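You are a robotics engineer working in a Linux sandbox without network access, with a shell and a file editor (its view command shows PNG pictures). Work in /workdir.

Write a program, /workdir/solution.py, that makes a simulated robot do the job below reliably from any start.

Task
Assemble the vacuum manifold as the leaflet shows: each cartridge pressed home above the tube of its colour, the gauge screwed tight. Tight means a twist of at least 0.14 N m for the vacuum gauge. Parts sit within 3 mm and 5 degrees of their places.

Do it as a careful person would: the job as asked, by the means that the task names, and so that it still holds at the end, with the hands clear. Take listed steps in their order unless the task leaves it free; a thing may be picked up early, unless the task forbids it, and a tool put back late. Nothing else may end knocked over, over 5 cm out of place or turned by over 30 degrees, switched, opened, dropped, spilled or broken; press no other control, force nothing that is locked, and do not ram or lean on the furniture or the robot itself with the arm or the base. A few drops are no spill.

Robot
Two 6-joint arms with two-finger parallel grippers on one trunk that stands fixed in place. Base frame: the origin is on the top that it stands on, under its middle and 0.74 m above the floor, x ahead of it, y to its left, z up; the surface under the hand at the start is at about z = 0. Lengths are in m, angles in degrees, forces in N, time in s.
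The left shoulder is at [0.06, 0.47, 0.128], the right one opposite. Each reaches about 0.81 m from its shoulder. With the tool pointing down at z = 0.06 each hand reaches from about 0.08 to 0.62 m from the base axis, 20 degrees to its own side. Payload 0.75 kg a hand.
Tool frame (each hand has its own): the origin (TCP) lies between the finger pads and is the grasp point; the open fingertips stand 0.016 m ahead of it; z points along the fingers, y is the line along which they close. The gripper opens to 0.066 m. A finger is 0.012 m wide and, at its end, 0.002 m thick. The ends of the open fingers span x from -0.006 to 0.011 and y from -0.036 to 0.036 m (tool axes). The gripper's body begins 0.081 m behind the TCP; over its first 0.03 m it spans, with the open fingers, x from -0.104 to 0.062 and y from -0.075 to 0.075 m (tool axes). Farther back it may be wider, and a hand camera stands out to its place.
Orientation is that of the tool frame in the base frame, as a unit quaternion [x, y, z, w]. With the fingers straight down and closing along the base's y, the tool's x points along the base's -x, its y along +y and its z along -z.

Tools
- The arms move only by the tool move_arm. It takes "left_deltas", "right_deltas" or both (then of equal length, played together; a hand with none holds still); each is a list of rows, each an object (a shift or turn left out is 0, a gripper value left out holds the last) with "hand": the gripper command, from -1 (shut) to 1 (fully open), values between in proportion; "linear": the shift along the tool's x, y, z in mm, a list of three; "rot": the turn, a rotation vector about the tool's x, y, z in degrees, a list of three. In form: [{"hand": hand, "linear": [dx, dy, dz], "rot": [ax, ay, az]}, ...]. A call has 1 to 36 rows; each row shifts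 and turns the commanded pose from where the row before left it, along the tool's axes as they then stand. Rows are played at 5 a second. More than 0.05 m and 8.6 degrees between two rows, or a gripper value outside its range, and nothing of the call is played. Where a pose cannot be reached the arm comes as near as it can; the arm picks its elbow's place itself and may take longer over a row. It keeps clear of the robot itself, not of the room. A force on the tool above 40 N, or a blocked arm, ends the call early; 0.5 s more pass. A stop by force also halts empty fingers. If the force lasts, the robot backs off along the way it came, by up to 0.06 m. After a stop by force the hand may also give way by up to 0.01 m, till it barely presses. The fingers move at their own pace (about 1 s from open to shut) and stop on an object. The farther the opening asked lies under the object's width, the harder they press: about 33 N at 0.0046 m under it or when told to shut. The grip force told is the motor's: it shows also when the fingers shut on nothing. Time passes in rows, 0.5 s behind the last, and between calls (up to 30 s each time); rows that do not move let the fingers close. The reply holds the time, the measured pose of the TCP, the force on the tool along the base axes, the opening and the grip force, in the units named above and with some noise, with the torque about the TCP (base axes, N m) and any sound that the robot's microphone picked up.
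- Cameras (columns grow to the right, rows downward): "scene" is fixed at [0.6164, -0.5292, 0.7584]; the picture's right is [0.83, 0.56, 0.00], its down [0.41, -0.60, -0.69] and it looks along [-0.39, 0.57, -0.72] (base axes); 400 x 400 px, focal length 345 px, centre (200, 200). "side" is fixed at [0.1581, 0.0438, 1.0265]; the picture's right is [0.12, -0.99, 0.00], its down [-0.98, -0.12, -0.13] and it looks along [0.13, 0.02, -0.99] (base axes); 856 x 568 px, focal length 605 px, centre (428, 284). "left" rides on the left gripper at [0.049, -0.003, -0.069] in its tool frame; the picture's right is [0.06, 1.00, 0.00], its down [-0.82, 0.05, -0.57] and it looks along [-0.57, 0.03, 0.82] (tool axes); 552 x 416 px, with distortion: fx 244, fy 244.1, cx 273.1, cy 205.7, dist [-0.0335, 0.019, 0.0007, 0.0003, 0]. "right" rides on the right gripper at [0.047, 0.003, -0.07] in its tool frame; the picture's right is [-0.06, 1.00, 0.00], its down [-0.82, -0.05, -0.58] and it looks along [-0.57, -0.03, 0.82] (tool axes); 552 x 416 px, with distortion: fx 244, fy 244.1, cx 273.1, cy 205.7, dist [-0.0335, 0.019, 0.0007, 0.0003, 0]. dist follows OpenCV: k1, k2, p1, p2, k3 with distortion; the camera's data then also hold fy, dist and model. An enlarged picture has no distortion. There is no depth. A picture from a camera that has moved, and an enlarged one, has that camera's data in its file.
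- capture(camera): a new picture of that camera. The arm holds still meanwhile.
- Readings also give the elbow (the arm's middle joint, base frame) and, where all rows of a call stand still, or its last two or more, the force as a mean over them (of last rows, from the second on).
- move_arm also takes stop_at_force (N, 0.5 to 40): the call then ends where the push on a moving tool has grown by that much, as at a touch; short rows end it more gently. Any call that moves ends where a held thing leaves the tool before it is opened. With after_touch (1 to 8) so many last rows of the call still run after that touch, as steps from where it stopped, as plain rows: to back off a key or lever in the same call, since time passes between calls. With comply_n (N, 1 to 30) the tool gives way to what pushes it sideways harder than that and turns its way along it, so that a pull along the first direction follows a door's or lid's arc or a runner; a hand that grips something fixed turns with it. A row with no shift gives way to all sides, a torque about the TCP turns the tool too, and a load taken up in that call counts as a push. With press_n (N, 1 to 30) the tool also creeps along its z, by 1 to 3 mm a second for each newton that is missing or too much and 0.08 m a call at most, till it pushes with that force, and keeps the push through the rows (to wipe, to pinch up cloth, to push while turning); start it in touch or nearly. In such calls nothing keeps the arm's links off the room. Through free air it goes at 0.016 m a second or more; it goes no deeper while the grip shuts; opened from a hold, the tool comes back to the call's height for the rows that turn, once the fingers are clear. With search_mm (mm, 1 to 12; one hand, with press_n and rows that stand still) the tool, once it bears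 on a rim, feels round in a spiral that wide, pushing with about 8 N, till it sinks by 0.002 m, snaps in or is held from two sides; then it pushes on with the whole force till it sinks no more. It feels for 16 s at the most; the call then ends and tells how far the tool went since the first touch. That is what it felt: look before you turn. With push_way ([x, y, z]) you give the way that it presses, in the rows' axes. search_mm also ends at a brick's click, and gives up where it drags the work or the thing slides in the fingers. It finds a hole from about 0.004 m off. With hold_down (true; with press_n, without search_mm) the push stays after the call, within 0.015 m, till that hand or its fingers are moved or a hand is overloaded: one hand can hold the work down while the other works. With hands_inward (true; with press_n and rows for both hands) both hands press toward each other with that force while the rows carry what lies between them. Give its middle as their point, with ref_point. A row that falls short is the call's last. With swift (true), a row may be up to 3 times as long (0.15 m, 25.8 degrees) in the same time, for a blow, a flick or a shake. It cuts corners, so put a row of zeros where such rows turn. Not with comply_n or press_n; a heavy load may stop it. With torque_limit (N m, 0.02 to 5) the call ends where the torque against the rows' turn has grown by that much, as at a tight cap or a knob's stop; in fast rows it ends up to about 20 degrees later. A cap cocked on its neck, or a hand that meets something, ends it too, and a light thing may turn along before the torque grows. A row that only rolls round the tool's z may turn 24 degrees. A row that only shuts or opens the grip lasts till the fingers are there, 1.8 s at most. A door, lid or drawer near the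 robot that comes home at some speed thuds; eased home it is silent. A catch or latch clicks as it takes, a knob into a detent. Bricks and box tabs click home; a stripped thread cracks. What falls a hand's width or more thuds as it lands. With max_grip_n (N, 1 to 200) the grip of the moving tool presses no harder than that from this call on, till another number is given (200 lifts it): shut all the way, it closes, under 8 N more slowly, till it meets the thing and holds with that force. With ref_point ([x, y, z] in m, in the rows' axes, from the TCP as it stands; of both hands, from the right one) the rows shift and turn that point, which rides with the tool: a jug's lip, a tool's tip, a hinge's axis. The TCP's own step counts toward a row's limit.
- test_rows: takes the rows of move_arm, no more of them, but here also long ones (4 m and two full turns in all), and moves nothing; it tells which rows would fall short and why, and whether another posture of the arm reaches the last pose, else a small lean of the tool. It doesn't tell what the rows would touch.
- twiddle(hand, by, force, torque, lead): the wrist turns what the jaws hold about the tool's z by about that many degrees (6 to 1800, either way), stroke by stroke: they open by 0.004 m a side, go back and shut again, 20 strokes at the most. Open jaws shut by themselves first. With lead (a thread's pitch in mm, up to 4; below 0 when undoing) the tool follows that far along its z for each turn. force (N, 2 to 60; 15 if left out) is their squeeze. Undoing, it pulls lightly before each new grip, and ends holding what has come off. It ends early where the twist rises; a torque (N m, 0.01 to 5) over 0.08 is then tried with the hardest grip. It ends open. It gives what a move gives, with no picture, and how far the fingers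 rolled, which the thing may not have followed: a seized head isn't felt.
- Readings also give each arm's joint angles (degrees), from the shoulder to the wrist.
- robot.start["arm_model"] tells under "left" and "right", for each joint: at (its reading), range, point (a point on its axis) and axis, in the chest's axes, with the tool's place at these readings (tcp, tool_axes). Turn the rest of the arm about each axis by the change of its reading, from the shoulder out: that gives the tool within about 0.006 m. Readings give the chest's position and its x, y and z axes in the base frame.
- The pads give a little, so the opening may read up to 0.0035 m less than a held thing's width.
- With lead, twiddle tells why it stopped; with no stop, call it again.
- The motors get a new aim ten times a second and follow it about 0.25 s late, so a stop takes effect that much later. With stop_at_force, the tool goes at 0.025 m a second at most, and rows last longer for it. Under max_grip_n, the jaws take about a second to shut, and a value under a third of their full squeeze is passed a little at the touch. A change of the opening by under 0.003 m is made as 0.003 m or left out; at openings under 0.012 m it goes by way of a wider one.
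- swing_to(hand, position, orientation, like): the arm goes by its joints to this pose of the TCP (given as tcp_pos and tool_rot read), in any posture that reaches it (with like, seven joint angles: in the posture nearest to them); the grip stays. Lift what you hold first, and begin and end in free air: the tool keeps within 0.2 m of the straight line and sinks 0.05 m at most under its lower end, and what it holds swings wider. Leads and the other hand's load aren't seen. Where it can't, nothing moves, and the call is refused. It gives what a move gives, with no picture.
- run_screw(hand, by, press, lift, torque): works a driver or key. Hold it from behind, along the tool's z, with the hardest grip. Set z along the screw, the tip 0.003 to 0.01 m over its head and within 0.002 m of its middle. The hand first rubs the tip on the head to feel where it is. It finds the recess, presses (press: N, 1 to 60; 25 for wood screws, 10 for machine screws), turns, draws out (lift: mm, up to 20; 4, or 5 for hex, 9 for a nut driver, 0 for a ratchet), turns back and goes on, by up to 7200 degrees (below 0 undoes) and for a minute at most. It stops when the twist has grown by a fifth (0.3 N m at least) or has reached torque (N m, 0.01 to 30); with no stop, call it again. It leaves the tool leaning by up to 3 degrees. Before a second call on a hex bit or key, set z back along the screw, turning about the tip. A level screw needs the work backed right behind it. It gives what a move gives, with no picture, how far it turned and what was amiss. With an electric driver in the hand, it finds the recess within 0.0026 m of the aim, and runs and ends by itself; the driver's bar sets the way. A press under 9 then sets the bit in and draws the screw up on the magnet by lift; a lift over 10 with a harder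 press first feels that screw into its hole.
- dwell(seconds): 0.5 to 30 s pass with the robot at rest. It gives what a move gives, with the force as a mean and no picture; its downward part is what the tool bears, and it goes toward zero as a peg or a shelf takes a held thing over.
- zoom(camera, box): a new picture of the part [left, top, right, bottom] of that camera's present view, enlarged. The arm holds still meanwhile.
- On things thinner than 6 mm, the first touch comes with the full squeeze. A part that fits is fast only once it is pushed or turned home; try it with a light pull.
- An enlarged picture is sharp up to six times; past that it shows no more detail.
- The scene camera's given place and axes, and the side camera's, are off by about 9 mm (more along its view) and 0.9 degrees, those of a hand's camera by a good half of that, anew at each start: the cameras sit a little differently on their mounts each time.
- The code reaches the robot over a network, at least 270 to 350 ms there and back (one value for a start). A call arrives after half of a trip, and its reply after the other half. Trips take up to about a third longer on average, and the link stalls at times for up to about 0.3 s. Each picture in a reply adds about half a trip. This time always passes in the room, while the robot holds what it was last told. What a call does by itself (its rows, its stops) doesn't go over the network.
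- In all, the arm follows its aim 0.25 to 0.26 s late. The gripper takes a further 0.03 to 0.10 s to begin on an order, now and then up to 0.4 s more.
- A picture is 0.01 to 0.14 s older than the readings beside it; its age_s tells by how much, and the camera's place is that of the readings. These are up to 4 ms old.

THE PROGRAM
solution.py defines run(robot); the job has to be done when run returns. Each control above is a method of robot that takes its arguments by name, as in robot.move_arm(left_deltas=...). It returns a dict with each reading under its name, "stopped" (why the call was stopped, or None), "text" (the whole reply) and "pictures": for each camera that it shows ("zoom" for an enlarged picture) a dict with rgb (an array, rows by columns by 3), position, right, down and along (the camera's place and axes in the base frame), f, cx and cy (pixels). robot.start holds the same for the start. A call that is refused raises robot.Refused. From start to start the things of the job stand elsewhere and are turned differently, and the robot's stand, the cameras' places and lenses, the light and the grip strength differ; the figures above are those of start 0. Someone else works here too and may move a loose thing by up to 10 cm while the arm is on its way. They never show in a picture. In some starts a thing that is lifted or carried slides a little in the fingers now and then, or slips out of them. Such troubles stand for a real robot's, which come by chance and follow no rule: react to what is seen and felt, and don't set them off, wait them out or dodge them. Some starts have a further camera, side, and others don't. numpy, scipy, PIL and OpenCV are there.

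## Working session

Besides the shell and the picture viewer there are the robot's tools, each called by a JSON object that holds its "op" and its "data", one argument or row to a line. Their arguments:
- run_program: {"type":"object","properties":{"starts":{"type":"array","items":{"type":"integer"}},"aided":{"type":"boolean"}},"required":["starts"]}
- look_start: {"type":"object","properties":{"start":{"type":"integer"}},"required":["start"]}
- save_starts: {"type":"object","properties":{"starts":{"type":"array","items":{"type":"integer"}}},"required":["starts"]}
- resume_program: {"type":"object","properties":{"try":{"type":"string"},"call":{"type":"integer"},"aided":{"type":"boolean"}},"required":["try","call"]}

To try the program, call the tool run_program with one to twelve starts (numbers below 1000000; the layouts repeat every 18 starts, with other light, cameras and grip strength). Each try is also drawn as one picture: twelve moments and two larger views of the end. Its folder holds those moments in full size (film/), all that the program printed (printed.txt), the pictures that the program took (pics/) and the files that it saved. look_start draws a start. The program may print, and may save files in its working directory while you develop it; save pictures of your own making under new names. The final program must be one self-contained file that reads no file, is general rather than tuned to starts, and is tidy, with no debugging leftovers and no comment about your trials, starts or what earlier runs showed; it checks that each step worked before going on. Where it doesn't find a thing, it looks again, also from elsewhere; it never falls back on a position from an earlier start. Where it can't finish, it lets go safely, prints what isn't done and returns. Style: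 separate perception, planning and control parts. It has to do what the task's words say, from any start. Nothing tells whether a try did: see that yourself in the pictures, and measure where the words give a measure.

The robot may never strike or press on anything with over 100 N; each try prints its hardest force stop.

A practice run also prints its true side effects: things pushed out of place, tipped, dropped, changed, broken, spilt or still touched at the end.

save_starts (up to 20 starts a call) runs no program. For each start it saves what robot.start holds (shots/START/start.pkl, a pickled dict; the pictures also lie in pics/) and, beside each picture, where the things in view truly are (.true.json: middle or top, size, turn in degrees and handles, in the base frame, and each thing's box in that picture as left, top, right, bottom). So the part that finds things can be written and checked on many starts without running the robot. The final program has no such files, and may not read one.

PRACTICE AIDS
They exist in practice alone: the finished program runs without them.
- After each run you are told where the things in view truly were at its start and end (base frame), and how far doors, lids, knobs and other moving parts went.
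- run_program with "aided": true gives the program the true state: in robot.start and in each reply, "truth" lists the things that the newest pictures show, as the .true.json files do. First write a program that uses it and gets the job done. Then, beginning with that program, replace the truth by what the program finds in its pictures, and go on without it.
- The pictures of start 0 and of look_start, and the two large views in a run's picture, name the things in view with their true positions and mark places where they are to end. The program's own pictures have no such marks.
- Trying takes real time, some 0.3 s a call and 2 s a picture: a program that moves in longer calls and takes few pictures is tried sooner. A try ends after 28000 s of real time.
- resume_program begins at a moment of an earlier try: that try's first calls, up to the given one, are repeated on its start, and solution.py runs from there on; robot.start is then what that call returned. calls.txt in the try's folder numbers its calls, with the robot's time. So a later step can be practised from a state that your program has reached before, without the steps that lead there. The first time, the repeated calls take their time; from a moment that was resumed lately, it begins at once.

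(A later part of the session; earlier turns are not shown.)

```bash
cd /workdir && grep -v -E '^(left_|chest|right_)' runs/003_start1/printed.txt | cut -c1-330 | head -72; ls runs/003_start1/pics runs/003_start1/film | tr '\n' ' '
```

```text
['Refused', 'start']
start 0.0 [0.2987, -0.3449, 0.3235] [-179.66   -0.57  180.  ] [-0.4, -0.3, -0.2] 0.0659 [27.7, -13.9, 0.0, 86.5, 0.0, 108.1, 27.6] None ['scene', 'right', 'left', 'side']
still 0.9 [0.2987, -0.3447, 0.3235] [-179.66   -0.57 -179.89] [0.6, 0.7, 0.9] 0.0659 [27.7, -13.9, 0.0, 86.5, 0.0, 108.1, 27.6] None []
time_s: 0.9
right joints allow a turn about the tool's z of: [140.0, -200.0]
dict_keys(['stopped', 'text', 'time_s', 'left_tcp_pos', 'left_tool_rot', 'left_contact_force', 'left_mean force', 'left_ft_torque', 'left_finger_gap', 'left_grip_force', 'left_joint angles', 'left_elbow', 'right_tcp_pos', 'right_tool_rot', 'right_contact_force', 'right_mean force', 'right_ft_torque', 'right_finger_gap', 'right_g
[0.2987, -0.3447, 0.3235] [-0.001, 1.0, -0.003, -0.005]
still 1.9 [0.2987, -0.3447, 0.3235] [-179.66   -0.57 -179.89] [-0.8, 0.3, 0.6] 0.0659 [27.7, -13.9, 0.0, 86.5, 0.0, 108.1, 27.6] None []
still 3.0 [0.2988, -0.3447, 0.3235] [-179.66   -0.57 -179.89] [-0.2, 1.1, 0.2] 0.0659 [27.7, -13.9, 0.0, 86.5, 0.0, 108.0, 27.6] None []
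still 4.0 [0.2988, -0.3447, 0.3235] [-179.66   -0.57 -179.89] [-0.2, -0.6, 1.0] 0.0659 [27.7, -13.9, 0.0, 86.5, 0.0, 108.0, 27.6] None []
[0, 0, 30] 5.0 [0.2994, -0.3443, 0.2924] [-179.54   -0.92  180.  ] [6.5, 4.2, 5.2] 0.0659 [27.7, -15.1, 0.0, 93.8, 0.1, 102.3, 27.6] None []
  dwell 6.4 [0.2992, -0.3444, 0.2919] [-179.54   -0.8   180.  ] [4.7, 3.8, 4.9] 0.0659 [27.7, -15.2, 0.0, 93.9, 0.1, 102.2, 27.6] None []
[0, 0, -30] 7.4 [0.2974, -0.3452, 0.3217] [-179.89   -0.34  180.  ] [-4.8, -2.8, -5.3] 0.0659 [27.7, -14.5, 0.0, 87.4, 0.1, 107.5, 27.6] None []
  dwell 8.8 [0.2973, -0.3452, 0.3226] [-179.89   -0.34  180.  ] [-4.6, -2.3, -6.0] 0.0659 [27.7, -14.4, 0.0, 87.2, 0.1, 107.7, 27.6] None []
[30, 0, 0] 9.8 [0.2725, -0.3449, 0.325] [-179.89   -0.34 -179.89] [5.0, 2.4, 4.6] 0.0659 [30.4, -18.3, 0.0, 90.2, 0.1, 108.4, 30.3] None []
  dwell 11.1 [0.2722, -0.3451, 0.3245] [-179.77   -0.46 -179.89] [5.8, 3.2, 4.2] 0.0659 [30.4, -18.3, 0.0, 90.3, 0.1, 108.5, 30.3] None []
[-30, 0, 0] 12.1 [0.2967, -0.3465, 0.3235] [-179.66   -0.69  179.88] [-4.7, -2.0, -4.8] 0.0659 [27.5, -14.3, 0.0, 86.9, 0.1, 108.2, 27.6] None []
  dwell 13.4 [0.2972, -0.3463, 0.3239] [-179.66   -0.57  179.88] [-5.0, -2.3, -4.0] 0.0659 [27.5, -14.3, 0.0, 86.8, 0.1, 108.2, 27.5] None []
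[0, 30, 0] 14.4 [0.2964, -0.3176, 0.323] [-179.66   -0.69 -179.77] [-3.8, -2.7, -4.0] 0.0659 [32.7, -11.7, 0.0, 84.5, 0.1, 108.0, 32.5] None []
  dwell 15.8 [0.2967, -0.3174, 0.3232] [-179.66   -0.69 -179.77] [-4.0, -4.2, -4.7] 0.0659 [32.7, -11.7, 0.0, 84.4, 0.1, 108.0, 32.5] None []
[0, -30, 0] 16.8 [0.3001, -0.3428, 0.3234] [-179.77   -0.57  179.88] [5.7, 4.2, 5.0] 0.0659 [27.9, -13.5, 0.0, 86.2, 0.1, 108.1, 28.0] None []
  dwell 18.2 [0.2998, -0.343, 0.323] [-179.66   -0.69  180.  ] [4.8, 2.6, 5.1] 0.0659 [27.8, -13.6, 0.0, 86.3, 0.1, 108.1, 27.9] None []
[1, 0, 0] 19.2 [0.2997, -0.3431, 0.323] [-179.66   -0.69  180.  ] [5.3, 4.1, 4.3] 0.0659 [27.8, -13.6, 0.0, 86.3, 0.1, 108.1, 27.9] None []
[1, 0, 0] 20.2 [0.298, -0.3439, 0.3222] [-179.66   -0.8   180.  ] [6.8, 2.8, 5.9] 0.0659 [27.8, -13.9, 0.0, 86.8, 0.1, 108.1, 27.9] None []
[1, 0, 0] 21.3 [0.2979, -0.3439, 0.3221] [-179.66   -0.8   180.  ] [6.1, 2.7, 5.0] 0.0659 [27.8, -13.9, 0.0, 86.8, 0.1, 108.0, 27.9] None []
[1, 0, 0] 22.4 [0.2968, -0.344, 0.3225] [-179.66   -0.69 -179.89] [7.4, 2.9, 5.9] 0.0659 [28.0, -14.2, 0.0, 86.9, 0.1, 108.0, 27.9] None []
[1, 0, 0] 23.4 [0.2957, -0.3436, 0.323] [-179.66   -0.69 -179.89] [6.3, 2.9, 5.2] 0.0659 [28.1, -14.3, 0.0, 87.0, 0.1, 108.0, 28.0] None []
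[1, 0, 0] 24.5 [0.2954, -0.3437, 0.3231] [-179.77   -0.57 -179.89] [6.3, 2.3, 5.2] 0.0659 [28.1, -14.4, 0.0, 87.1, 0.1, 108.0, 28.0] None []
[1, 0, 0] 25.5 [0.2937, -0.3443, 0.3222] [-179.66   -0.8   180.  ] [6.0, 2.9, 6.2] 0.0659 [28.2, -14.7, 0.0, 87.5, 0.1, 108.0, 28.1] None []
[1, 0, 0] 26.6 [0.2932, -0.3445, 0.3224] [-179.66   -0.69 -179.89] [6.0, 2.3, 5.3] 0.0659 [28.2, -14.8, 0.0, 87.6, 0.1, 108.0, 28.1] None []
[-1, 0, 0] 27.6 [0.2931, -0.3447, 0.3223] [-179.66   -0.69 -179.89] [4.8, 2.0, 2.5] 0.0659 [28.2, -14.8, 0.0, 87.6, 0.1, 108.0, 28.1] None []
[-1, 0, 0] 28.7 [0.293, -0.3447, 0.3223] [-179.66   -0.69 -179.89] [1.4, 1.4, 1.4] 0.0659 [28.2, -14.8, 0.0, 87.6, 0.1, 108.0, 28.1] None []
[-1, 0, 0] 29.7 [0.2932, -0.3446, 0.3223] [-179.77   -0.69 -179.89] [0.4, 1.3, 1.7] 0.0659 [28.2, -14.8, 0.0, 87.6, 0.1, 108.0, 28.1] None []
[-1, 0, 0] 30.8 [0.2934, -0.345, 0.3223] [-179.77   -0.69  180.  ] [-1.9, -0.1, -3.1] 0.0659 [28.1, -14.8, 0.0, 87.6, 0.1, 108.0, 28.1] None []
[-1, 0, 0] 31.8 [0.2936, -0.3452, 0.3225] [-179.77   -0.57  180.  ] [-4.6, -1.8, -5.7] 0.0659 [28.0, -14.8, 0.0, 87.6, 0.1, 108.0, 28.1] None []
[-1, 0, 0] 32.9 [0.2938, -0.3452, 0.3223] [-179.77   -0.57  180.  ] [-4.4, -1.8, -2.7] 0.0659 [28.0, -14.8, 0.0, 87.5, 0.1, 108.0, 28.1] None []
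[-1, 0, 0] 33.9 [0.2949, -0.3446, 0.3221] [-179.66   -0.69  180.  ] [-4.9, -2.8, -5.0] 0.0659 [28.0, -14.6, 0.0, 87.4, 0.1, 107.9, 28.1] None []
[-1, 0, 0] 34.9 [0.2958, -0.3451, 0.323] [-179.77   -0.57  180.  ] [-4.5, -2.0, -5.4] 0.0659 [27.8, -14.5, 0.0, 87.2, 0.1, 107.9, 27.8] None []
[0, 1, 0] 36.0 [0.296, -0.3449, 0.3229] [-179.77   -0.57  180.  ] [-4.6, -2.4, -4.2] 0.0659 [27.8, -14.4, 0.0, 87.2, 0.1, 107.9, 27.8] None []
[0, 1, 0] 37.0 [0.2966, -0.3437, 0.3225] [-179.77   -0.57 -179.89] [-4.9, -3.0, -4.9] 0.0659 [28.0, -14.3, 0.0, 87.0, 0.1, 107.9, 27.9] None []
[0, 1, 0] 38.0 [0.2967, -0.3437, 0.3226] [-179.77   -0.57 -179.89] [-3.9, -3.0, -4.8] 0.0659 [28.0, -14.2, 0.0, 87.0, 0.1, 107.9, 27.9] None []
[0, 1, 0] 39.0 [0.2969, -0.3429, 0.3222] [-179.77   -0.69 -179.89] [-4.7, -3.4, -4.7] 0.0659 [28.1, -14.1, 0.0, 86.9, 0.1, 107.9, 28.1] None []
[0, 1, 0] 40.1 [0.2979, -0.3415, 0.3229] [-179.77   -0.57 -179.89] [-5.2, -3.7, -6.5] 0.0659 [28.3, -13.9, 0.0, 86.6, 0.1, 107.9, 28.2] None []
[0, 1, 0] 41.2 [0.2979, -0.3409, 0.3232] [-179.89   -0.46  180.  ] [-4.3, -3.4, -6.7] 0.0659 [28.4, -13.8, 0.0, 86.5, 0.1, 107.9, 28.4] None []
[0, 1, 0] 42.2 [0.2976, -0.3389, 0.323] [-179.77   -0.46 -179.89] [-4.0, -3.3, -5.2] 0.0659 [28.8, -13.7, 0.0, 86.4, 0.1, 107.9, 28.7] None []
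[0, 1, 0] 43.3 [0.2977, -0.3389, 0.3231] [-179.89   -0.46 -179.89] [-3.6, -2.5, -3.6] 0.0659 [28.8, -13.7, 0.0, 86.3, 0.1, 107.9, 28.7] None []
[0, -1, 0] 44.4 [0.2978, -0.3388, 0.3232] [-179.89   -0.46 -179.89] [-3.9, -2.7, -4.5] 0.0659 [28.8, -13.7, 0.0, 86.3, 0.1, 107.9, 28.7] None []
[0, -1, 0] 45.4 [0.2978, -0.3388, 0.3233] [-179.89   -0.46 -179.89] [-2.7, -1.8, -3.8] 0.0659 [28.8, -13.6, 0.0, 86.3, 0.1, 107.9, 28.7] None []
[0, -1, 0] 46.4 [0.2981, -0.3391, 0.3234] [-179.89   -0.46  180.  ] [-2.0, 0.3, -0.9] 0.0659 [28.7, -13.6, 0.0, 86.3, 0.1, 107.9, 28.7] None []
[0, -1, 0] 47.5 [0.2986, -0.3396, 0.3235] [-179.89   -0.46  180.  ] [0.6, 0.8, 0.4] 0.0659 [28.6, -13.6, 0.0, 86.3, 0.1, 107.9, 28.6] None []
[0, -1, 0] 48.5 [0.2987, -0.3405, 0.3236] [-179.89   -0.46  180.  ] [0.6, 0.7, -0.1] 0.0659 [28.4, -13.6, 0.0, 86.3, 0.1, 107.9, 28.4] None []
[0, -1, 0] 49.5 [0.2994, -0.3413, 0.3235] [-179.89   -0.46  180.  ] [2.8, 2.6, 3.2] 0.0659 [28.2, -13.7, 0.0, 86.3, 0.1, 107.9, 28.2] None []
[0, -1, 0] 50.6 [0.2997, -0.3423, 0.3235] [-179.89   -0.46  180.  ] [3.0, 2.7, 4.3] 0.0659 [28.0, -13.7, 0.0, 86.3, 0.1, 107.9, 28.0] None []
[0, -1, 0] 51.6 [0.3001, -0.343, 0.3233] [-179.89   -0.46  180.  ] [3.8, 2.7, 3.8] 0.0659 [27.8, -13.7, 0.0, 86.3, 0.1, 107.9, 27.8] None []
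[0, 0, 1] 52.7 [0.2997, -0.3433, 0.3223] [-179.77   -0.69  180.  ] [4.5, 1.7, 5.4] 0.0659 [27.8, -13.7, 0.0, 86.5, 0.2, 107.9, 27.8] None []
[0, 0, 1] 53.7 [0.2996, -0.3434, 0.3208] [-179.66   -0.8   180.  ] [6.2, 3.6, 4.9] 0.0659 [27.8, -13.7, 0.0, 86.9, 0.2, 107.7, 27.8] None []
[0, 0, 1] 54.7 [0.2997, -0.3434, 0.32] [-179.66   -0.8   180.  ] [6.7, 3.6, 5.3] 0.0659 [27.8, -13.7, 0.0, 87.0, 0.2, 107.6, 27.8] None []
[0, 0, 1] 55.7 [0.3002, -0.3439, 0.3193] [-179.66   -0.8   180.  ] [6.0, 4.4, 5.7] 0.0659 [27.6, -13.7, 0.0, 87.2, 0.2, 107.4, 27.6] None []
[0, 0, 1] 56.8 [0.3005, -0.3437, 0.3178] [-179.66   -0.8   180.  ] [6.2, 3.4, 6.6] 0.0659 [27.6, -13.7, 0.0, 87.5, 0.2, 107.2, 27.6] None []
[0, 0, 1] 57.8 [0.2996, -0.3441, 0.3167] [-179.66   -0.8   180.  ] [6.5, 3.0, 6.2] 0.0659 [27.6, -13.9, 0.0, 87.9, 0.2, 107.0, 27.6] None []
[0, 0, 1] 58.9 [0.2999, -0.344, 0.3153] [-179.66   -0.8   180.  ] [6.8, 4.1, 5.7] 0.0659 [27.6, -14.0, 0.0, 88.2, 0.2, 106.7, 27.6] None []
[0, 0, 1] 59.9 [0.3003, -0.3438, 0.3151] [-179.77   -0.69  180.  ] [5.3, 1.7, 5.3] 0.0659 [27.6, -14.0, 0.0, 88.2, 0.2, 106.5, 27.6] None []
[0, 0, -1] 60.9 [0.3003, -0.3438, 0.315] [-179.77   -0.69  180.  ] [4.4, 2.9, 2.1] 0.0659 [27.6, -14.0, 0.0, 88.3, 0.2, 106.5, 27.6] None []
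[0, 0, -1] 62.0 [0.3002, -0.3438, 0.315] [-179.77   -0.69  180.  ] [1.6, 0.9, -1.3] 0.0659 [27.6, -14.0, 0.0, 88.3, 0.2, 106.5, 27.6] None []
[0, 0, -1] 63.0 [0.2996, -0.3442, 0.3152] [-179.66   -0.8   180.  ] [0.0, 1.2, -4.2] 0.0659 [27.6, -14.0, 0.0, 88.3, 0.2, 106.7, 27.6] None []
[0, 0, -1] 64.0 [0.2994, -0.3442, 0.3164] [-179.66   -0.8   180.  ] [-1.8, -1.2, -4.9] 0.0659 [27.6, -14.0, 0.0, 88.0, 0.2, 106.9, 27.6] None []
[0, 0, -1] 65.1 [0.2989, -0.3446, 0.3178] [-179.66   -0.8   180.  ] [-2.1, -1.4, -4.6] 0.0659 [27.6, -14.0, 0.0, 87.8, 0.2, 107.2, 27.6] None []
[0, 0, -1] 66.2 [0.2986, -0.3447, 0.3181] [-179.66   -0.92  180.  ] [-1.2, -0.3, -5.0] 0.0659 [27.6, -14.0, 0.0, 87.7, 0.2, 107.3, 27.6] None []
[0, 0, -1] 67.2 [0.299, -0.3446, 0.3199] [-179.77   -0.69  180.  ] [-2.0, -0.9, -5.0] 0.0659 [27.6, -14.0, 0.0, 87.3, 0.2, 107.4, 27.6] None []
[0, 0, -1] 68.2 [0.2986, -0.3448, 0.3218] [-179.77   -0.57  180.  ] [-2.9, -1.4, -5.7] 0.0659 [27.6, -14.0, 0.0, 87.0, 0.2, 107.7, 27.6] None []
{'stopped': None, 'text': 'right hand would fall short: row 2, 3 (row 2: joint 5 at its end (1 is at the shoulder); short by 0.001 m and 41.0 degrees; another posture of the arm reaches the last pose)', 'right hand would fall short': 'row 2, 3 (row 2: joint 5 at its end (1 is at the shoulder); short by 0.001 m and 41.0 degrees; 
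dict_keys(['stopped', 'text', 'taken', 'pictures']) taken 1.6790056228637695
runs/003_start1/film: 00_0s.png 01_5s.png 02_17s.png 03_22s.png 04_28s.png 05_38s.png 06_43s.png 07_54s.png 08_59s.png 09_64s.png 10_75s.png 11_80s.png  runs/003_start1/pics: 000_left.json 000_left.png 000_right.json 000_right.png 000_scene.json 000_scene.png 000_side.json 000_side.png 078_right.json 078_right.png 081_right.json 081_right.png 083_right.json 083_right.png 085_right.json 085_right.png 088_right.json 088_right.png 090_right.json 090_right.png 
```

```bash
cd /workdir && python3 -c "
import cv2, numpy as np
P='runs/003_start1/pics/%03d_right.png'
a=[cv2.imread(P%i) for i in (78,81,83,85,88,90)]
cv2.imwrite('pics/t.png',np.vstack([np.hstack(a[:3]),np.hstack(a[3:])]))
"; cat runs/003_start1/pics/090_right.json
```

```text
{"position": [0.2527, -0.3415, 0.3917], "right": [0.0585, 0.9983, -0.0046], "down": [0.8224, -0.0456, 0.5671], "along": [0.5659, -0.0369, -0.8236], "f": 244.0, "cx": 273.1, "cy": 205.7, "fy": 244.1, "dist": [-0.0335, 0.019, 0.0007, 0.0003, 0], "model": "radial", "age_s": 0.017}
```

View /workdir/pics/t.png

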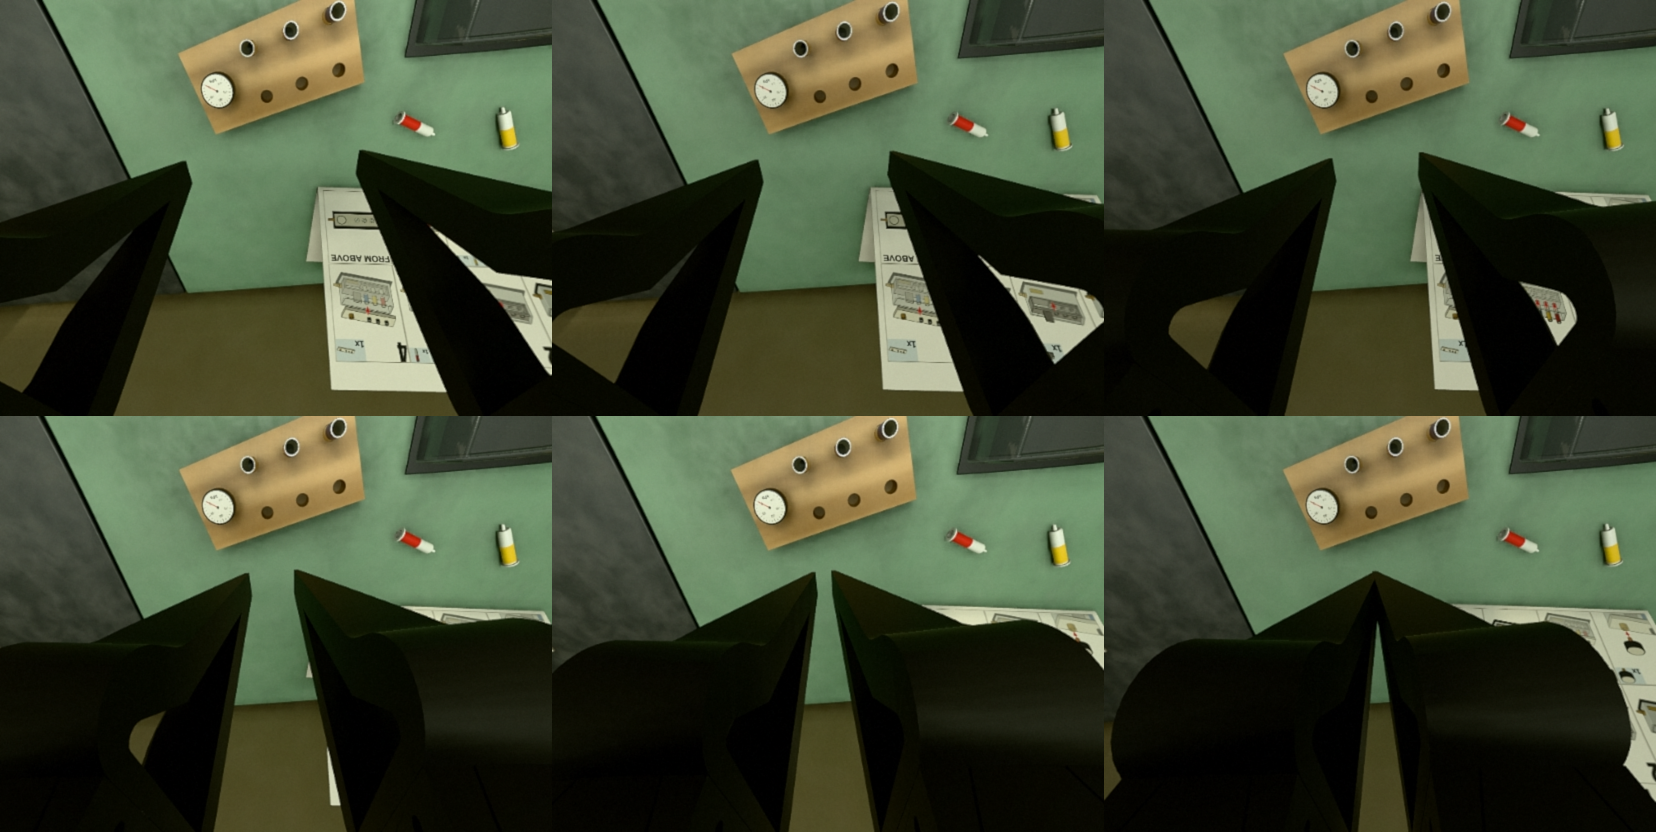

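```bash
mkdir -p /workdir/src /workdir/dev && cd /workdir && cat > src/a_geometry.py <<'EOF'
import cv2
import numpy as np
from scipy.spatial.transform import Rotation

MM = 1e-3
DEG = np.pi / 180
EX, EY, EZ = np.eye(3)


# =============================================================================
# Geometry: rigid poses are 4 x 4 matrices, lengths are in m, angles in radians
# =============================================================================

def unit(v):
    v = np.asarray(v, float)
    return v / np.maximum(np.linalg.norm(v, axis=-1, keepdims=True), 1e-12)


def wrap(angle):
    return (angle + np.pi) % (2 * np.pi) - np.pi


def rotation(vector):
    return cv2.Rodrigues(np.asarray(vector, float))[0]


def rotation_vector(matrix):
    return Rotation.from_matrix(matrix).as_rotvec()


def pose(position=(0, 0, 0), axes=None):
    T = np.eye(4)
    T[:3, 3] = position
    if axes is not None:
        T[:3, :3] = axes
    return T


def turn(vector):
    return pose(axes=rotation(vector))


def flat_pose(x, y, yaw, z=0.0):
    return pose((x, y, z), rotation(EZ * yaw))


def yaw_of(T):
    return np.arctan2(T[1, 0], T[0, 0])


def inverse(T):
    return pose(-T[:3, :3].T @ T[:3, 3], T[:3, :3].T)


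def apply(T, points):
    return np.asarray(points, float) @ T[:3, :3].T + T[:3, 3]


def shifted(T, shift):
    """T moved by a vector that is given in the outer frame."""
    return pose(T[:3, 3] + shift, T[:3, :3])


def step(twist):
    """The pose of a small step: three shifts and a rotation vector."""
    return pose(twist[:3], rotation(twist[3:]))


def twist_of(T):
    return np.r_[T[:3, 3], rotation_vector(T[:3, :3])]


def between(A, B, share):
    """The pose that lies the given share of the way from A to B."""
    return A @ step(twist_of(inverse(A) @ B) * share)


def gap(A, B):
    """Distance and angle between two poses."""
    d = twist_of(inverse(A) @ B)
    return np.linalg.norm(d[:3]), np.linalg.norm(d[3:])


def angle_between(a, b):
    return np.arccos(np.clip(unit(a) @ unit(b), -1, 1))


def aligning(a, b):
    """The smallest rotation that takes direction a to direction b."""
    return rotation(unit(np.cross(a, b)) * angle_between(a, b))


def tool_down(position, yaw, lean=0.0):
    """A tool pose with the fingers down, the tool's x at this yaw, and z leaning towards +x."""
    x = np.array([np.cos(yaw), np.sin(yaw), 0.0])
    axes = np.column_stack([x, np.cross(-EZ, x), -EZ])
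    return pose(position, axes @ rotation(EY * lean))


class Kinematics:
    """One arm's six joints, from the model that the robot gives at the start."""

    JOINTS = [0, 1, 3, 4, 5, 6]

    def __init__(self, model, chest):
        pick = lambda key: np.array(model[key], float)[self.JOINTS]
        self.limits = pick("range") * DEG
        self.axes = unit(pick("axis")) @ chest[:3, :3].T
        self.points = apply(chest, pick("point"))
        u, _, vt = np.linalg.svd(np.array(model["tool_axes"], float).T)
        self.home = chest @ pose(model["tcp"], u @ vt)
        self.at = pick("at") * DEG
        self.shoulder = self.points[1]

    def chain(self, q):
        """The tool's pose, and each joint's axis and a point on it."""
        T, axes, points = np.eye(4), [], []
        for axis, point, angle in zip(self.axes, self.points, q - self.at):
            axes.append(T[:3, :3] @ axis)
            points.append(apply(T, point))
            R = rotation(axis * angle)
            T = T @ pose(point - R @ point, R)
        return T @ self.home, np.array(axes), np.array(points)

    def forward(self, q):
        return self.chain(q)[0]

    def jacobian(self, q):
        """The TCP's shift and turn (base axes) for each joint's turn."""
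        T, axes, points = self.chain(q)
        return np.hstack([np.cross(axes, T[:3, 3] - points), axes]).T

    def solve(self, T, q):
        """The joint angles near q that give the tool this pose, or None."""
        q = np.array(q, float)
        for _ in range(40):
            now, axes, points = self.chain(q)
            error = np.r_[T[:3, 3] - now[:3, 3], rotation_vector(T[:3, :3] @ now[:3, :3].T)]
            if np.abs(error).max() < 2e-5:
                return q
            J = np.hstack([np.cross(axes, now[:3, 3] - points), axes]).T
            dq = np.linalg.solve(J.T @ J + 1e-6 * np.eye(6), J.T @ error)
            q += dq * min(1.0, 0.5 / np.abs(dq).max())
        return None
EOF
cat > dev/common.py <<'EOF'
import sys, pickle, json, glob
exec(open('/workdir/src/a_geometry.py').read())
def load_start(s): return pickle.load(open(f'/workdir/shots/{s}/start.pkl','rb'))
def truth(s):
    d={}
    for f in glob.glob(f'/workdir/shots/{s}/pics/*.true.json'):
        for t in json.load(open(f))['things']: d[t['name']]=t
    return d
EOF
cat > dev/t1.py <<'EOF'
from common import *
st=load_start(1)
for h in ('left','right'):
    k=Kinematics(st['arm_model'][h],pose(st['chest position']))
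    np.set_printoptions(precision=4,suppress=True,linewidth=160)
    T,a,p=k.chain(np.zeros(6)); print(T); print(np.hstack([a,p]))
for q,p in (([42.4, -6.1, 102.6, 0.2, 83.8, 42.2],[0.2993, -0.251, 0.1992]),([30.4, -18.3, 90.2, 0.1, 108.4, 30.3],[0.2725, -0.3449, 0.325])):
    print(k.forward(np.array(q)*DEG)[:3,3],p)
EOF
cd dev && python3 t1.py
```

```text
[[ 1.      0.0006 -0.0008  0.1196]
 [-0.0006  1.     -0.      0.47  ]
 [ 0.0008  0.      1.      0.9277]
 [ 0.      0.      0.      1.    ]]
[[ 0.      0.     -1.      0.0601  0.47    0.08  ]
 [ 0.      1.      0.      0.0601  0.47    0.128 ]
 [ 0.      1.     -0.      0.1197  0.47    0.428 ]
 [ 0.     -0.0001 -1.      0.1196  0.47    0.628 ]
 [-0.0001  1.      0.      0.1197  0.47    0.728 ]
 [-0.      0.     -1.      0.1197  0.47    0.8327]]
[[ 1.     -0.0008 -0.0007  0.1197]
 [ 0.0008  1.      0.     -0.47  ]
 [ 0.0007 -0.      1.      0.9278]
 [ 0.      0.      0.      1.    ]]
[[ 0.      0.      1.      0.0601 -0.47    0.08  ]
 [-0.      1.      0.      0.0601 -0.47    0.128 ]
 [-0.      1.     -0.      0.1197 -0.4699  0.4281]
 [ 0.0001  0.      1.      0.1197 -0.47    0.6281]
 [ 0.      1.     -0.0001  0.1197 -0.47    0.7281]
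 [ 0.0001  0.      1.      0.1198 -0.47    0.8329]]
[ 0.2992 -0.2508  0.199 ] [0.2993, -0.251, 0.1992]
[ 0.2726 -0.345   0.325 ] [0.2725, -0.3449, 0.325]
```

```bash
cd /workdir && python3 - <<'EOF'
s=open('src/a_geometry.py').read()
i=s.index('class Kinematics:')
s=s[:i]+'''class Kinematics:
    """One arm: a waist, a shoulder and an elbow, then a wrist whose three axes meet."""

    JOINTS = [0, 1, 3, 4, 5, 6]

    def __init__(self, model, chest):
        pick = lambda key: np.array(model[key], float)[self.JOINTS]
        at, axes, points = pick("at") * DEG, unit(pick("axis")), pick("point") + chest
        self.limits = pick("range") * DEG
        self.signs = np.where([1, 0, 0, 1, 0, 1], np.sign(axes[0, 2]), 1.0)
        self.shoulder = points[1]
        upper = points[2] - points[1]
        self.upper = np.linalg.norm(upper)
        outward = np.cross(axes[1], EZ)
        self.crook = np.arctan2(upper @ outward, upper[2]) - at[1]
        self.fore = np.linalg.norm(points[4] - points[2])
        self.hand = np.linalg.norm(np.array(model["tcp"]) + chest - points[4])

    def chain(self, q):
        """The tool's pose, and each joint's axis and a point on it."""
        R, axes, frames = np.eye(3), [], []
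        for axis, sign, angle in zip((EZ, EY, EY, EZ, EY, EZ), self.signs, q):
            axes.append(R @ axis * sign)
            R = R @ rotation(axis * sign * angle)
            frames.append(R)
        elbow = self.shoulder + frames[1] @ [np.sin(self.crook), 0, np.cos(self.crook)] * self.upper
        wrist = elbow + frames[2][:, 2] * self.fore
        points = np.array([self.shoulder, self.shoulder, elbow, wrist, wrist, wrist])
        return pose(wrist + R[:, 2] * self.hand, R), np.array(axes), points

    def forward(self, q):
        return self.chain(q)[0]

    def jacobian(self, q):
        """The TCP's shift and turn (base axes) for each joint's turn."""
        T, axes, points = self.chain(q)
        return np.hstack([np.cross(axes, T[:3, 3] - points), axes]).T

    def postures(self, T):
        """The elbow-up joint angles for this pose, wrist bent either way, limits not minded."""
        reach = T[:3, 3] - T[:3, 2] * self.hand - self.shoulder
        span = np.linalg.norm(reach)
        if not abs(self.upper - self.fore) + 0.02 < span < self.upper + self.fore:
            return []
        corner = lambda a, b, c: np.arccos((a * a + b * b - c * c) / (2 * a * b))
        waist = np.arctan2(reach[1], reach[0])
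        upper = np.arctan2(np.hypot(*reach[:2]), reach[2]) - corner(self.upper, span, self.fore)
        fore = upper + np.pi - corner(self.upper, self.fore, span)
        W = (rotation(EZ * waist) @ rotation(EY * fore)).T @ T[:3, :3]
        roll, bend = np.arctan2(W[1, 2], W[0, 2]), np.arccos(np.clip(W[2, 2], -1, 1))
        spin = np.arctan2(W[2, 1], -W[2, 0])
        arm = [waist, upper - self.crook, fore - upper + self.crook]
        return [wrap(np.array(arm + wrist)) * self.signs
                for wrist in ([roll, bend, spin], [roll + np.pi, -bend, spin + np.pi])]

    def room(self, q):
        """How far the joints are from the nearest end of their range."""
        return min((q - self.limits[:, 0]).min(), (self.limits[:, 1] - q).min())

    def solve(self, T, near):
        """The joint angles for this pose that are reached from `near` without a flip, or None."""
        options = [near + wrap(q - near) for q in self.postures(T)]
        return min(options, key=lambda q: np.abs(q - near).sum()) if options else None
'''
open('src/a_geometry.py','w').write(s)
EOF
cat > dev/t1.py <<'EOF'
from common import *
np.set_printoptions(precision=4,suppress=True,linewidth=160)
for s in (1,5):
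  st=load_start(s)
  for h in ('left','right'):
    k=Kinematics(st['arm_model'][h],np.array(st['chest position']))
    print(k.shoulder,k.upper,k.crook,k.fore,k.hand,k.signs)
    q=np.array(st[h+'_joint angles'])[k.JOINTS]*DEG
    T=pose(st[h+'_tcp_pos'],Rotation.from_quat(st[h+'_tool_rot']).as_matrix())
    print(gap(T,k.forward(q)), (k.solve(T,q)-q)/DEG)
    q=np.array([.3,.2,1.2,.5,.8,-2]); print(k.postures(k.forward(q)))
EOF
cd dev && python3 t1.py
cd /workdir && cat > dev/calib_main.py <<'EOF'
import pickle
def tool_pose(r,h): return pose(r[h+'_tcp_pos'],Rotation.from_quat(r[h+'_tool_rot']).as_matrix())
def run(robot):
    st=robot.start
    tr={t['name']:t for t in st['truth']}
    log=[]
    rng=np.random.default_rng(int(tr['manifold tank']['centre'][0]*1000))
    state={}
    for h in ('left','right'):
        k=Kinematics(st['arm_model'][h],np.array(st['chest position']))
        state[h]=[k,np.array(st[h+'_joint angles'])[k.JOINTS]*DEG]
    def go(h,q):
        k,q0=state[h]
        n=int(max(np.abs(q-q0).max()/(3*DEG),2))+1
        Ts=[k.forward(q0+(q-q0)*(0.5-0.5*np.cos(np.pi*i/n))) for i in range(n+1)]
        rows=[]
        for A,B in zip(Ts,Ts[1:]):
            d=twist_of(inverse(A)@B); m=int(max(np.linalg.norm(d[:3])/0.045,np.linalg.norm(d[3:])/(8*DEG)))+1
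            S=[between(A,B,j/m) for j in range(m+1)]
            for a,b in zip(S,S[1:]):
                d=twist_of(inverse(a)@b)
                rows.append({'linear':(d[:3]/MM).tolist(),'rot':(d[3:]/DEG).tolist()})
        rows+= [{},{}]
        for i in range(0,len(rows),36):
            r=robot.move_arm(**{h+'_deltas':rows[i:i+36]})
            if r['stopped']: print('STOP',r['text'])
        state[h][1]=q
        return r
    def swing(h,q):
        k=state[h][0]; T=k.forward(q)
        r=robot.swing_to(hand=h,position=T[:3,3].tolist(),orientation=Rotation.from_matrix(T[:3,:3]).as_quat().tolist())
        state[h][1]=q
    for h in ('left','right'):
        k=state[h][0]
        swing(h,k.solve(tool_down([0.28,k.shoulder[1],0.3],np.pi),state[h][1]))
    for h,names in (('left',['manifold lid','collection rack','manifold tank']),('right',['cartridge stand','manifold tank'])):
        k=state[h][0]; home=state[h][1]
        for name in names:
            c=np.array(tr[name]['centre']); n=0
            for attempt in range(3000):
                if n>=9: break
                T=tool_down([0,0,0],rng.uniform(-np.pi,np.pi))
                lean=rng.uniform(0,45)*DEG*(n%3>0); a=rng.uniform(-np.pi,np.pi)
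                T=turn(np.array([np.cos(a),np.sin(a),0])*lean)@T
                dist=rng.uniform(0.22,0.34)
                T[:3,3]=c-T[:3,:3]@(np.array([0.048,0,-0.07])+dist*np.array([-np.sin(12*DEG),0,np.cos(12*DEG)]))
                pts=apply(T,[[0,0,0.016],[-.14,0,-.08],[-.14,0,-.14],[.07,0,-.08],[0,.08,-.08],[0,-.08,-.08],[0,0,-.2]])
                if pts[:,2].min()<0.16 or pts[:,0].max()>0.53 or np.hypot(pts[:,0],pts[:,1]).min()<0.14: continue
                qs=[q for q in k.postures(T) if k.room(q)>6*DEG and q[4]>20*DEG and abs(q[3])<100*DEG]
                if not qs: continue
                ok=True
                for f in np.linspace(0,1,15):
                    P=apply(k.forward(state[h][1]*(1-f)+qs[0]*f),[[0,0,0.016],[-.14,0,-.08],[-.14,0,-.14],[.07,0,-.08],[0,.08,-.08],[0,-.08,-.08],[0,0,-.2]])
                    if P[:,2].min()<0.14 or P[:,0].max()>0.55 or np.hypot(P[:,0],P[:,1]).min()<0.12: ok=False
                if not ok: continue
                n+=1
                r=go(h,qs[0])
                p=robot.capture(camera=h)['pictures'][h]
                z=robot.zoom(camera=h,box=[138,0,414,208])['pictures']['zoom']
                e=dict(hand=h,name=name,qcmd=qs[0],reading={a:b for a,b in r.items() if a not in('pictures','text')},pic=p,zoom=z)
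                if n in (2,5,8):
                    e['side']=robot.capture(camera='side')['pictures']['side']
                log.append(e)
                print(h,name,np.round(qs[0]/DEG),np.round(np.array(r[h+'_joint angles'])[k.JOINTS]-qs[0]/DEG,2),r[h+'_contact_force'])
        go(h,home)
    pickle.dump(dict(log=log,start=st),open('calib.pkl','wb'))
EOF
cat src/a_geometry.py dev/calib_main.py > solution.py
```

```text
[0.0601 0.47   0.128 ] 0.3058668010752393 0.19596627184513957 0.2999971333196369 0.19971482168331917 [-1.  1.  1. -1.  1. -1.]
(np.float64(0.0003165721781280731), np.float64(0.00047331553630186384)) [ 0.0465  0.0194  0.0227 -0.019  -0.0544  0.0255]
[array([ 0.3,  0.2,  1.2,  0.5,  0.8, -2. ]), array([ 0.3   ,  0.2   ,  1.2   , -2.6416, -0.8   ,  1.1416])]
[ 0.0601 -0.47    0.128 ] 0.30593497675159664 0.19597557809723404 0.3000100331655593 0.19971361996619058 [1. 1. 1. 1. 1. 1.]
(np.float64(0.0002592617368699268), np.float64(0.0019573258100673836)) [-0.0034 -0.0605  0.081  -0.04   -0.0534  0.0844]
[array([ 0.3,  0.2,  1.2,  0.5,  0.8, -2. ]), array([ 0.3   ,  0.2   ,  1.2   , -2.6416, -0.8   ,  1.1416])]
[0.06  0.47  0.128] 0.30592030007830473 0.19589309961480594 0.29999679998293316 0.19971462139763332 [-1.  1.  1. -1.  1. -1.]
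(np.float64(0.0006028591423839814), np.float64(0.0023890482287769587)) [ 0.0414  0.007   0.0959 -0.0997 -0.142   0.1122]
[array([ 0.3,  0.2,  1.2,  0.5,  0.8, -2. ]), array([ 0.3   ,  0.2   ,  1.2   , -2.6416, -0.8   ,  1.1416])]
[ 0.06  -0.47   0.128] 0.3059137950469053 0.19581737162570878 0.2999896164869711 0.19973357254102275 [1. 1. 1. 1. 1. 1.]
(np.float64(0.0005493326347794656), np.float64(0.0012620764984724356)) [-0.0475 -0.1883  0.3428  0.0032 -0.1688  0.0244]
[array([ 0.3,  0.2,  1.2,  0.5,  0.8, -2. ]), array([ 0.3   ,  0.2   ,  1.2   , -2.6416, -0.8   ,  1.1416])]
```

{"op": "run_program", "data": {
  "starts": [0],
  "aided": true
}}

```text
start 0: the program ran to its end; ended at 201 s after 72 calls; force stops 0; side effects: none; picture: runs/004_start0/film.png
truly, at the start (base frame, m): manifold tank middle [0.391, 0.036, 0.053], turned 95.0 degrees; collection rack middle [0.508, 0.219, 0.042], turned 94.0 degrees; manifold lid middle [0.276, 0.257, 0.016], turned -95.0 degrees; red collection tube middle [0.287, -0.218, 0.042], turned -84.0 degrees; yellow collection tube middle [0.292, -0.268, 0.042], turned -84.0 degrees; blue collection tube middle [0.282, -0.168, 0.042], turned -84.0 degrees; vacuum gauge middle [0.327, -0.32, 0.04], turned -84.0 degrees; red cartridge middle [0.285, -0.063, 0.009], turned 41.0 degrees; yellow cartridge middle [0.273, 0.076, 0.008], turned 50.0 degrees; blue cartridge middle [0.473, -0.055, 0.009], turned 89.0 degrees; cartridge stand middle [0.32, -0.245, 0.016], turned -84.0 degrees; leaflet middle [0.659, 0.108, 0.133], turned -92.0 degrees
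truly, at the end (base frame, m): manifold tank middle [0.391, 0.036, 0.053], turned 95.0 degrees; collection rack middle [0.508, 0.219, 0.042], turned 94.0 degrees; manifold lid middle [0.276, 0.257, 0.016], turned -95.0 degrees; red collection tube middle [0.287, -0.218, 0.042], turned -84.0 degrees; yellow collection tube middle [0.292, -0.268, 0.042], turned -84.0 degrees; blue collection tube middle [0.282, -0.168, 0.042], turned -84.0 degrees; vacuum gauge middle [0.327, -0.32, 0.04], turned -84.0 degrees; red cartridge middle [0.285, -0.063, 0.009], turned 41.0 degrees; yellow cartridge middle [0.273, 0.076, 0.008], turned 50.0 degrees; blue cartridge middle [0.473, -0.055, 0.009], turned 89.0 degrees; cartridge stand middle [0.32, -0.245, 0.016], turned -84.0 degrees
left manifold lid [ 47. -13.  99.  -0.  94.  49.] [-0.22  0.16  0.84  0.1   0.19 -0.19] [-3.7, 5.0, -3.5]
left manifold lid [ 49.  21.  69.  -5. 115. -40.] [-0.27  0.24  0.89  0.07 -0.35  0.15] [-6.6, 8.7, -4.3]
left manifold lid [ 60. -26. 110.  -9.  89.  23.] [-0.18  0.93 -0.14  0.16  0.41 -0.41] [4.0, -5.6, 4.8]
left manifold lid [ 47.  -9.  98.  -0.  91. 119.] [ 0.34 -0.04  1.03 -0.2  -0.19 -0.05] [-3.8, 3.3, -3.5]
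left manifold lid [-25. -32. 130.  37.  96. -31.] [ 0.01  0.5   0.18 -0.34 -0.15  0.17] [6.3, 1.9, 1.9]
left manifold lid [ 74.  -8.  99. -18.  95.  92.] [-0.08  0.32  0.63  0.34  0.12 -0.32] [-1.6, 7.8, -3.2]
left manifold lid [  44.   -9.  104.   -0.   85. -159.] [ 0.23  0.92  0.31 -0.2  -0.13  0.09] [5.8, -6.2, 3.1]
left manifold lid [ 57. -20. 103. -11.  93. -66.] [-0.26  0.78  0.84  0.11 -0.41 -0.35] [2.8, -3.5, -3.0]
left manifold lid [-24. -37. 135.  37.  91. -79.] [ 0.65  0.48 -0.01 -0.55 -0.26 -0.09] [5.0, 2.7, 3.0]
right cartridge stand [ 43.   1.  80.   0.  99. 140.] [-0.09  0.21  0.94  0.1   0.05 -0.63] [-5.2, -6.2, -5.4]
right cartridge stand [ 52.   5.  80. -11. 102. -54.] [-0.01  0.29  0.36  0.2   0.01  0.25] [-2.6, -3.1, -2.2]
right cartridge stand [  21.   -1.   87.   14.   96. -138.] [ 0.03  1.1   0.32 -0.17  0.03  0.  ] [10.9, 4.2, 4.6]
right cartridge stand [42. -6. 88.  0. 98. 25.] [ 0.01  1.07  0.45  0.    0.08 -0.39] [3.2, 2.5, 0.6]
right cartridge stand [ 24.  11.  76.  16. 105.  69.] [ 0.16 -0.14  1.5  -0.39 -0.52 -0.32] [-8.9, -3.9, -3.5]
right cartridge stand [ 54. -28. 112.  -9.  83.  30.] [-0.2   0.74  0.2   0.17  0.18 -0.12] [3.9, 4.8, 5.2]
right cartridge stand [ 39.  -4.  94.   0.  90. -65.] [ 0.12 -0.    0.95 -0.2  -0.15  0.5 ] [-5.4, -4.1, -4.4]
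right cartridge stand [  29.    7.   77.    7.  102. -118.] [ 0.2   0.16  0.95 -0.46 -0.24  0.04] [-9.1, -5.5, -5.8]
right cartridge stand [ 43.  11.  68.   0. 112.  41.] [ 0.03  0.15  1.1  -0.04 -0.26  0.04] [-7.0, -6.2, -6.2]
```

```bash
cd /workdir && ls runs/004_start0; python3 -c "
import pickle, cv2, numpy as np
L=pickle.load(open('runs/004_start0/calib.pkl','rb'))['log']
print({k:(v.shape if k=='rgb' else v) for k,v in L[0]['zoom'].items()})
a=[cv2.resize(L[i]['zoom']['rgb'],(414,312),interpolation=cv2.INTER_AREA) for i in (0,1,2,4,5,8,9,10,11,13,14,17)]
cv2.imwrite('pics/t.png',np.vstack([np.hstack(a[i:i+4]) for i in (0,4,8)])[:,:,::-1])
"
```

```text
calib.pkl
calls.txt
film
film.png
pics
printed.txt
solution.py
{'position': array([0.2106, 0.2531, 0.3201]), 'right': array([-0.0904,  0.9958,  0.0153]), 'down': array([0.8229, 0.0661, 0.5644]), 'along': array([ 0.561 ,  0.0636, -0.8253]), 'f': 480.4, 'cx': 270.4, 'cy': 412.1, 'age_s': 0.021, 'rgb': (417, 552, 3)}
```

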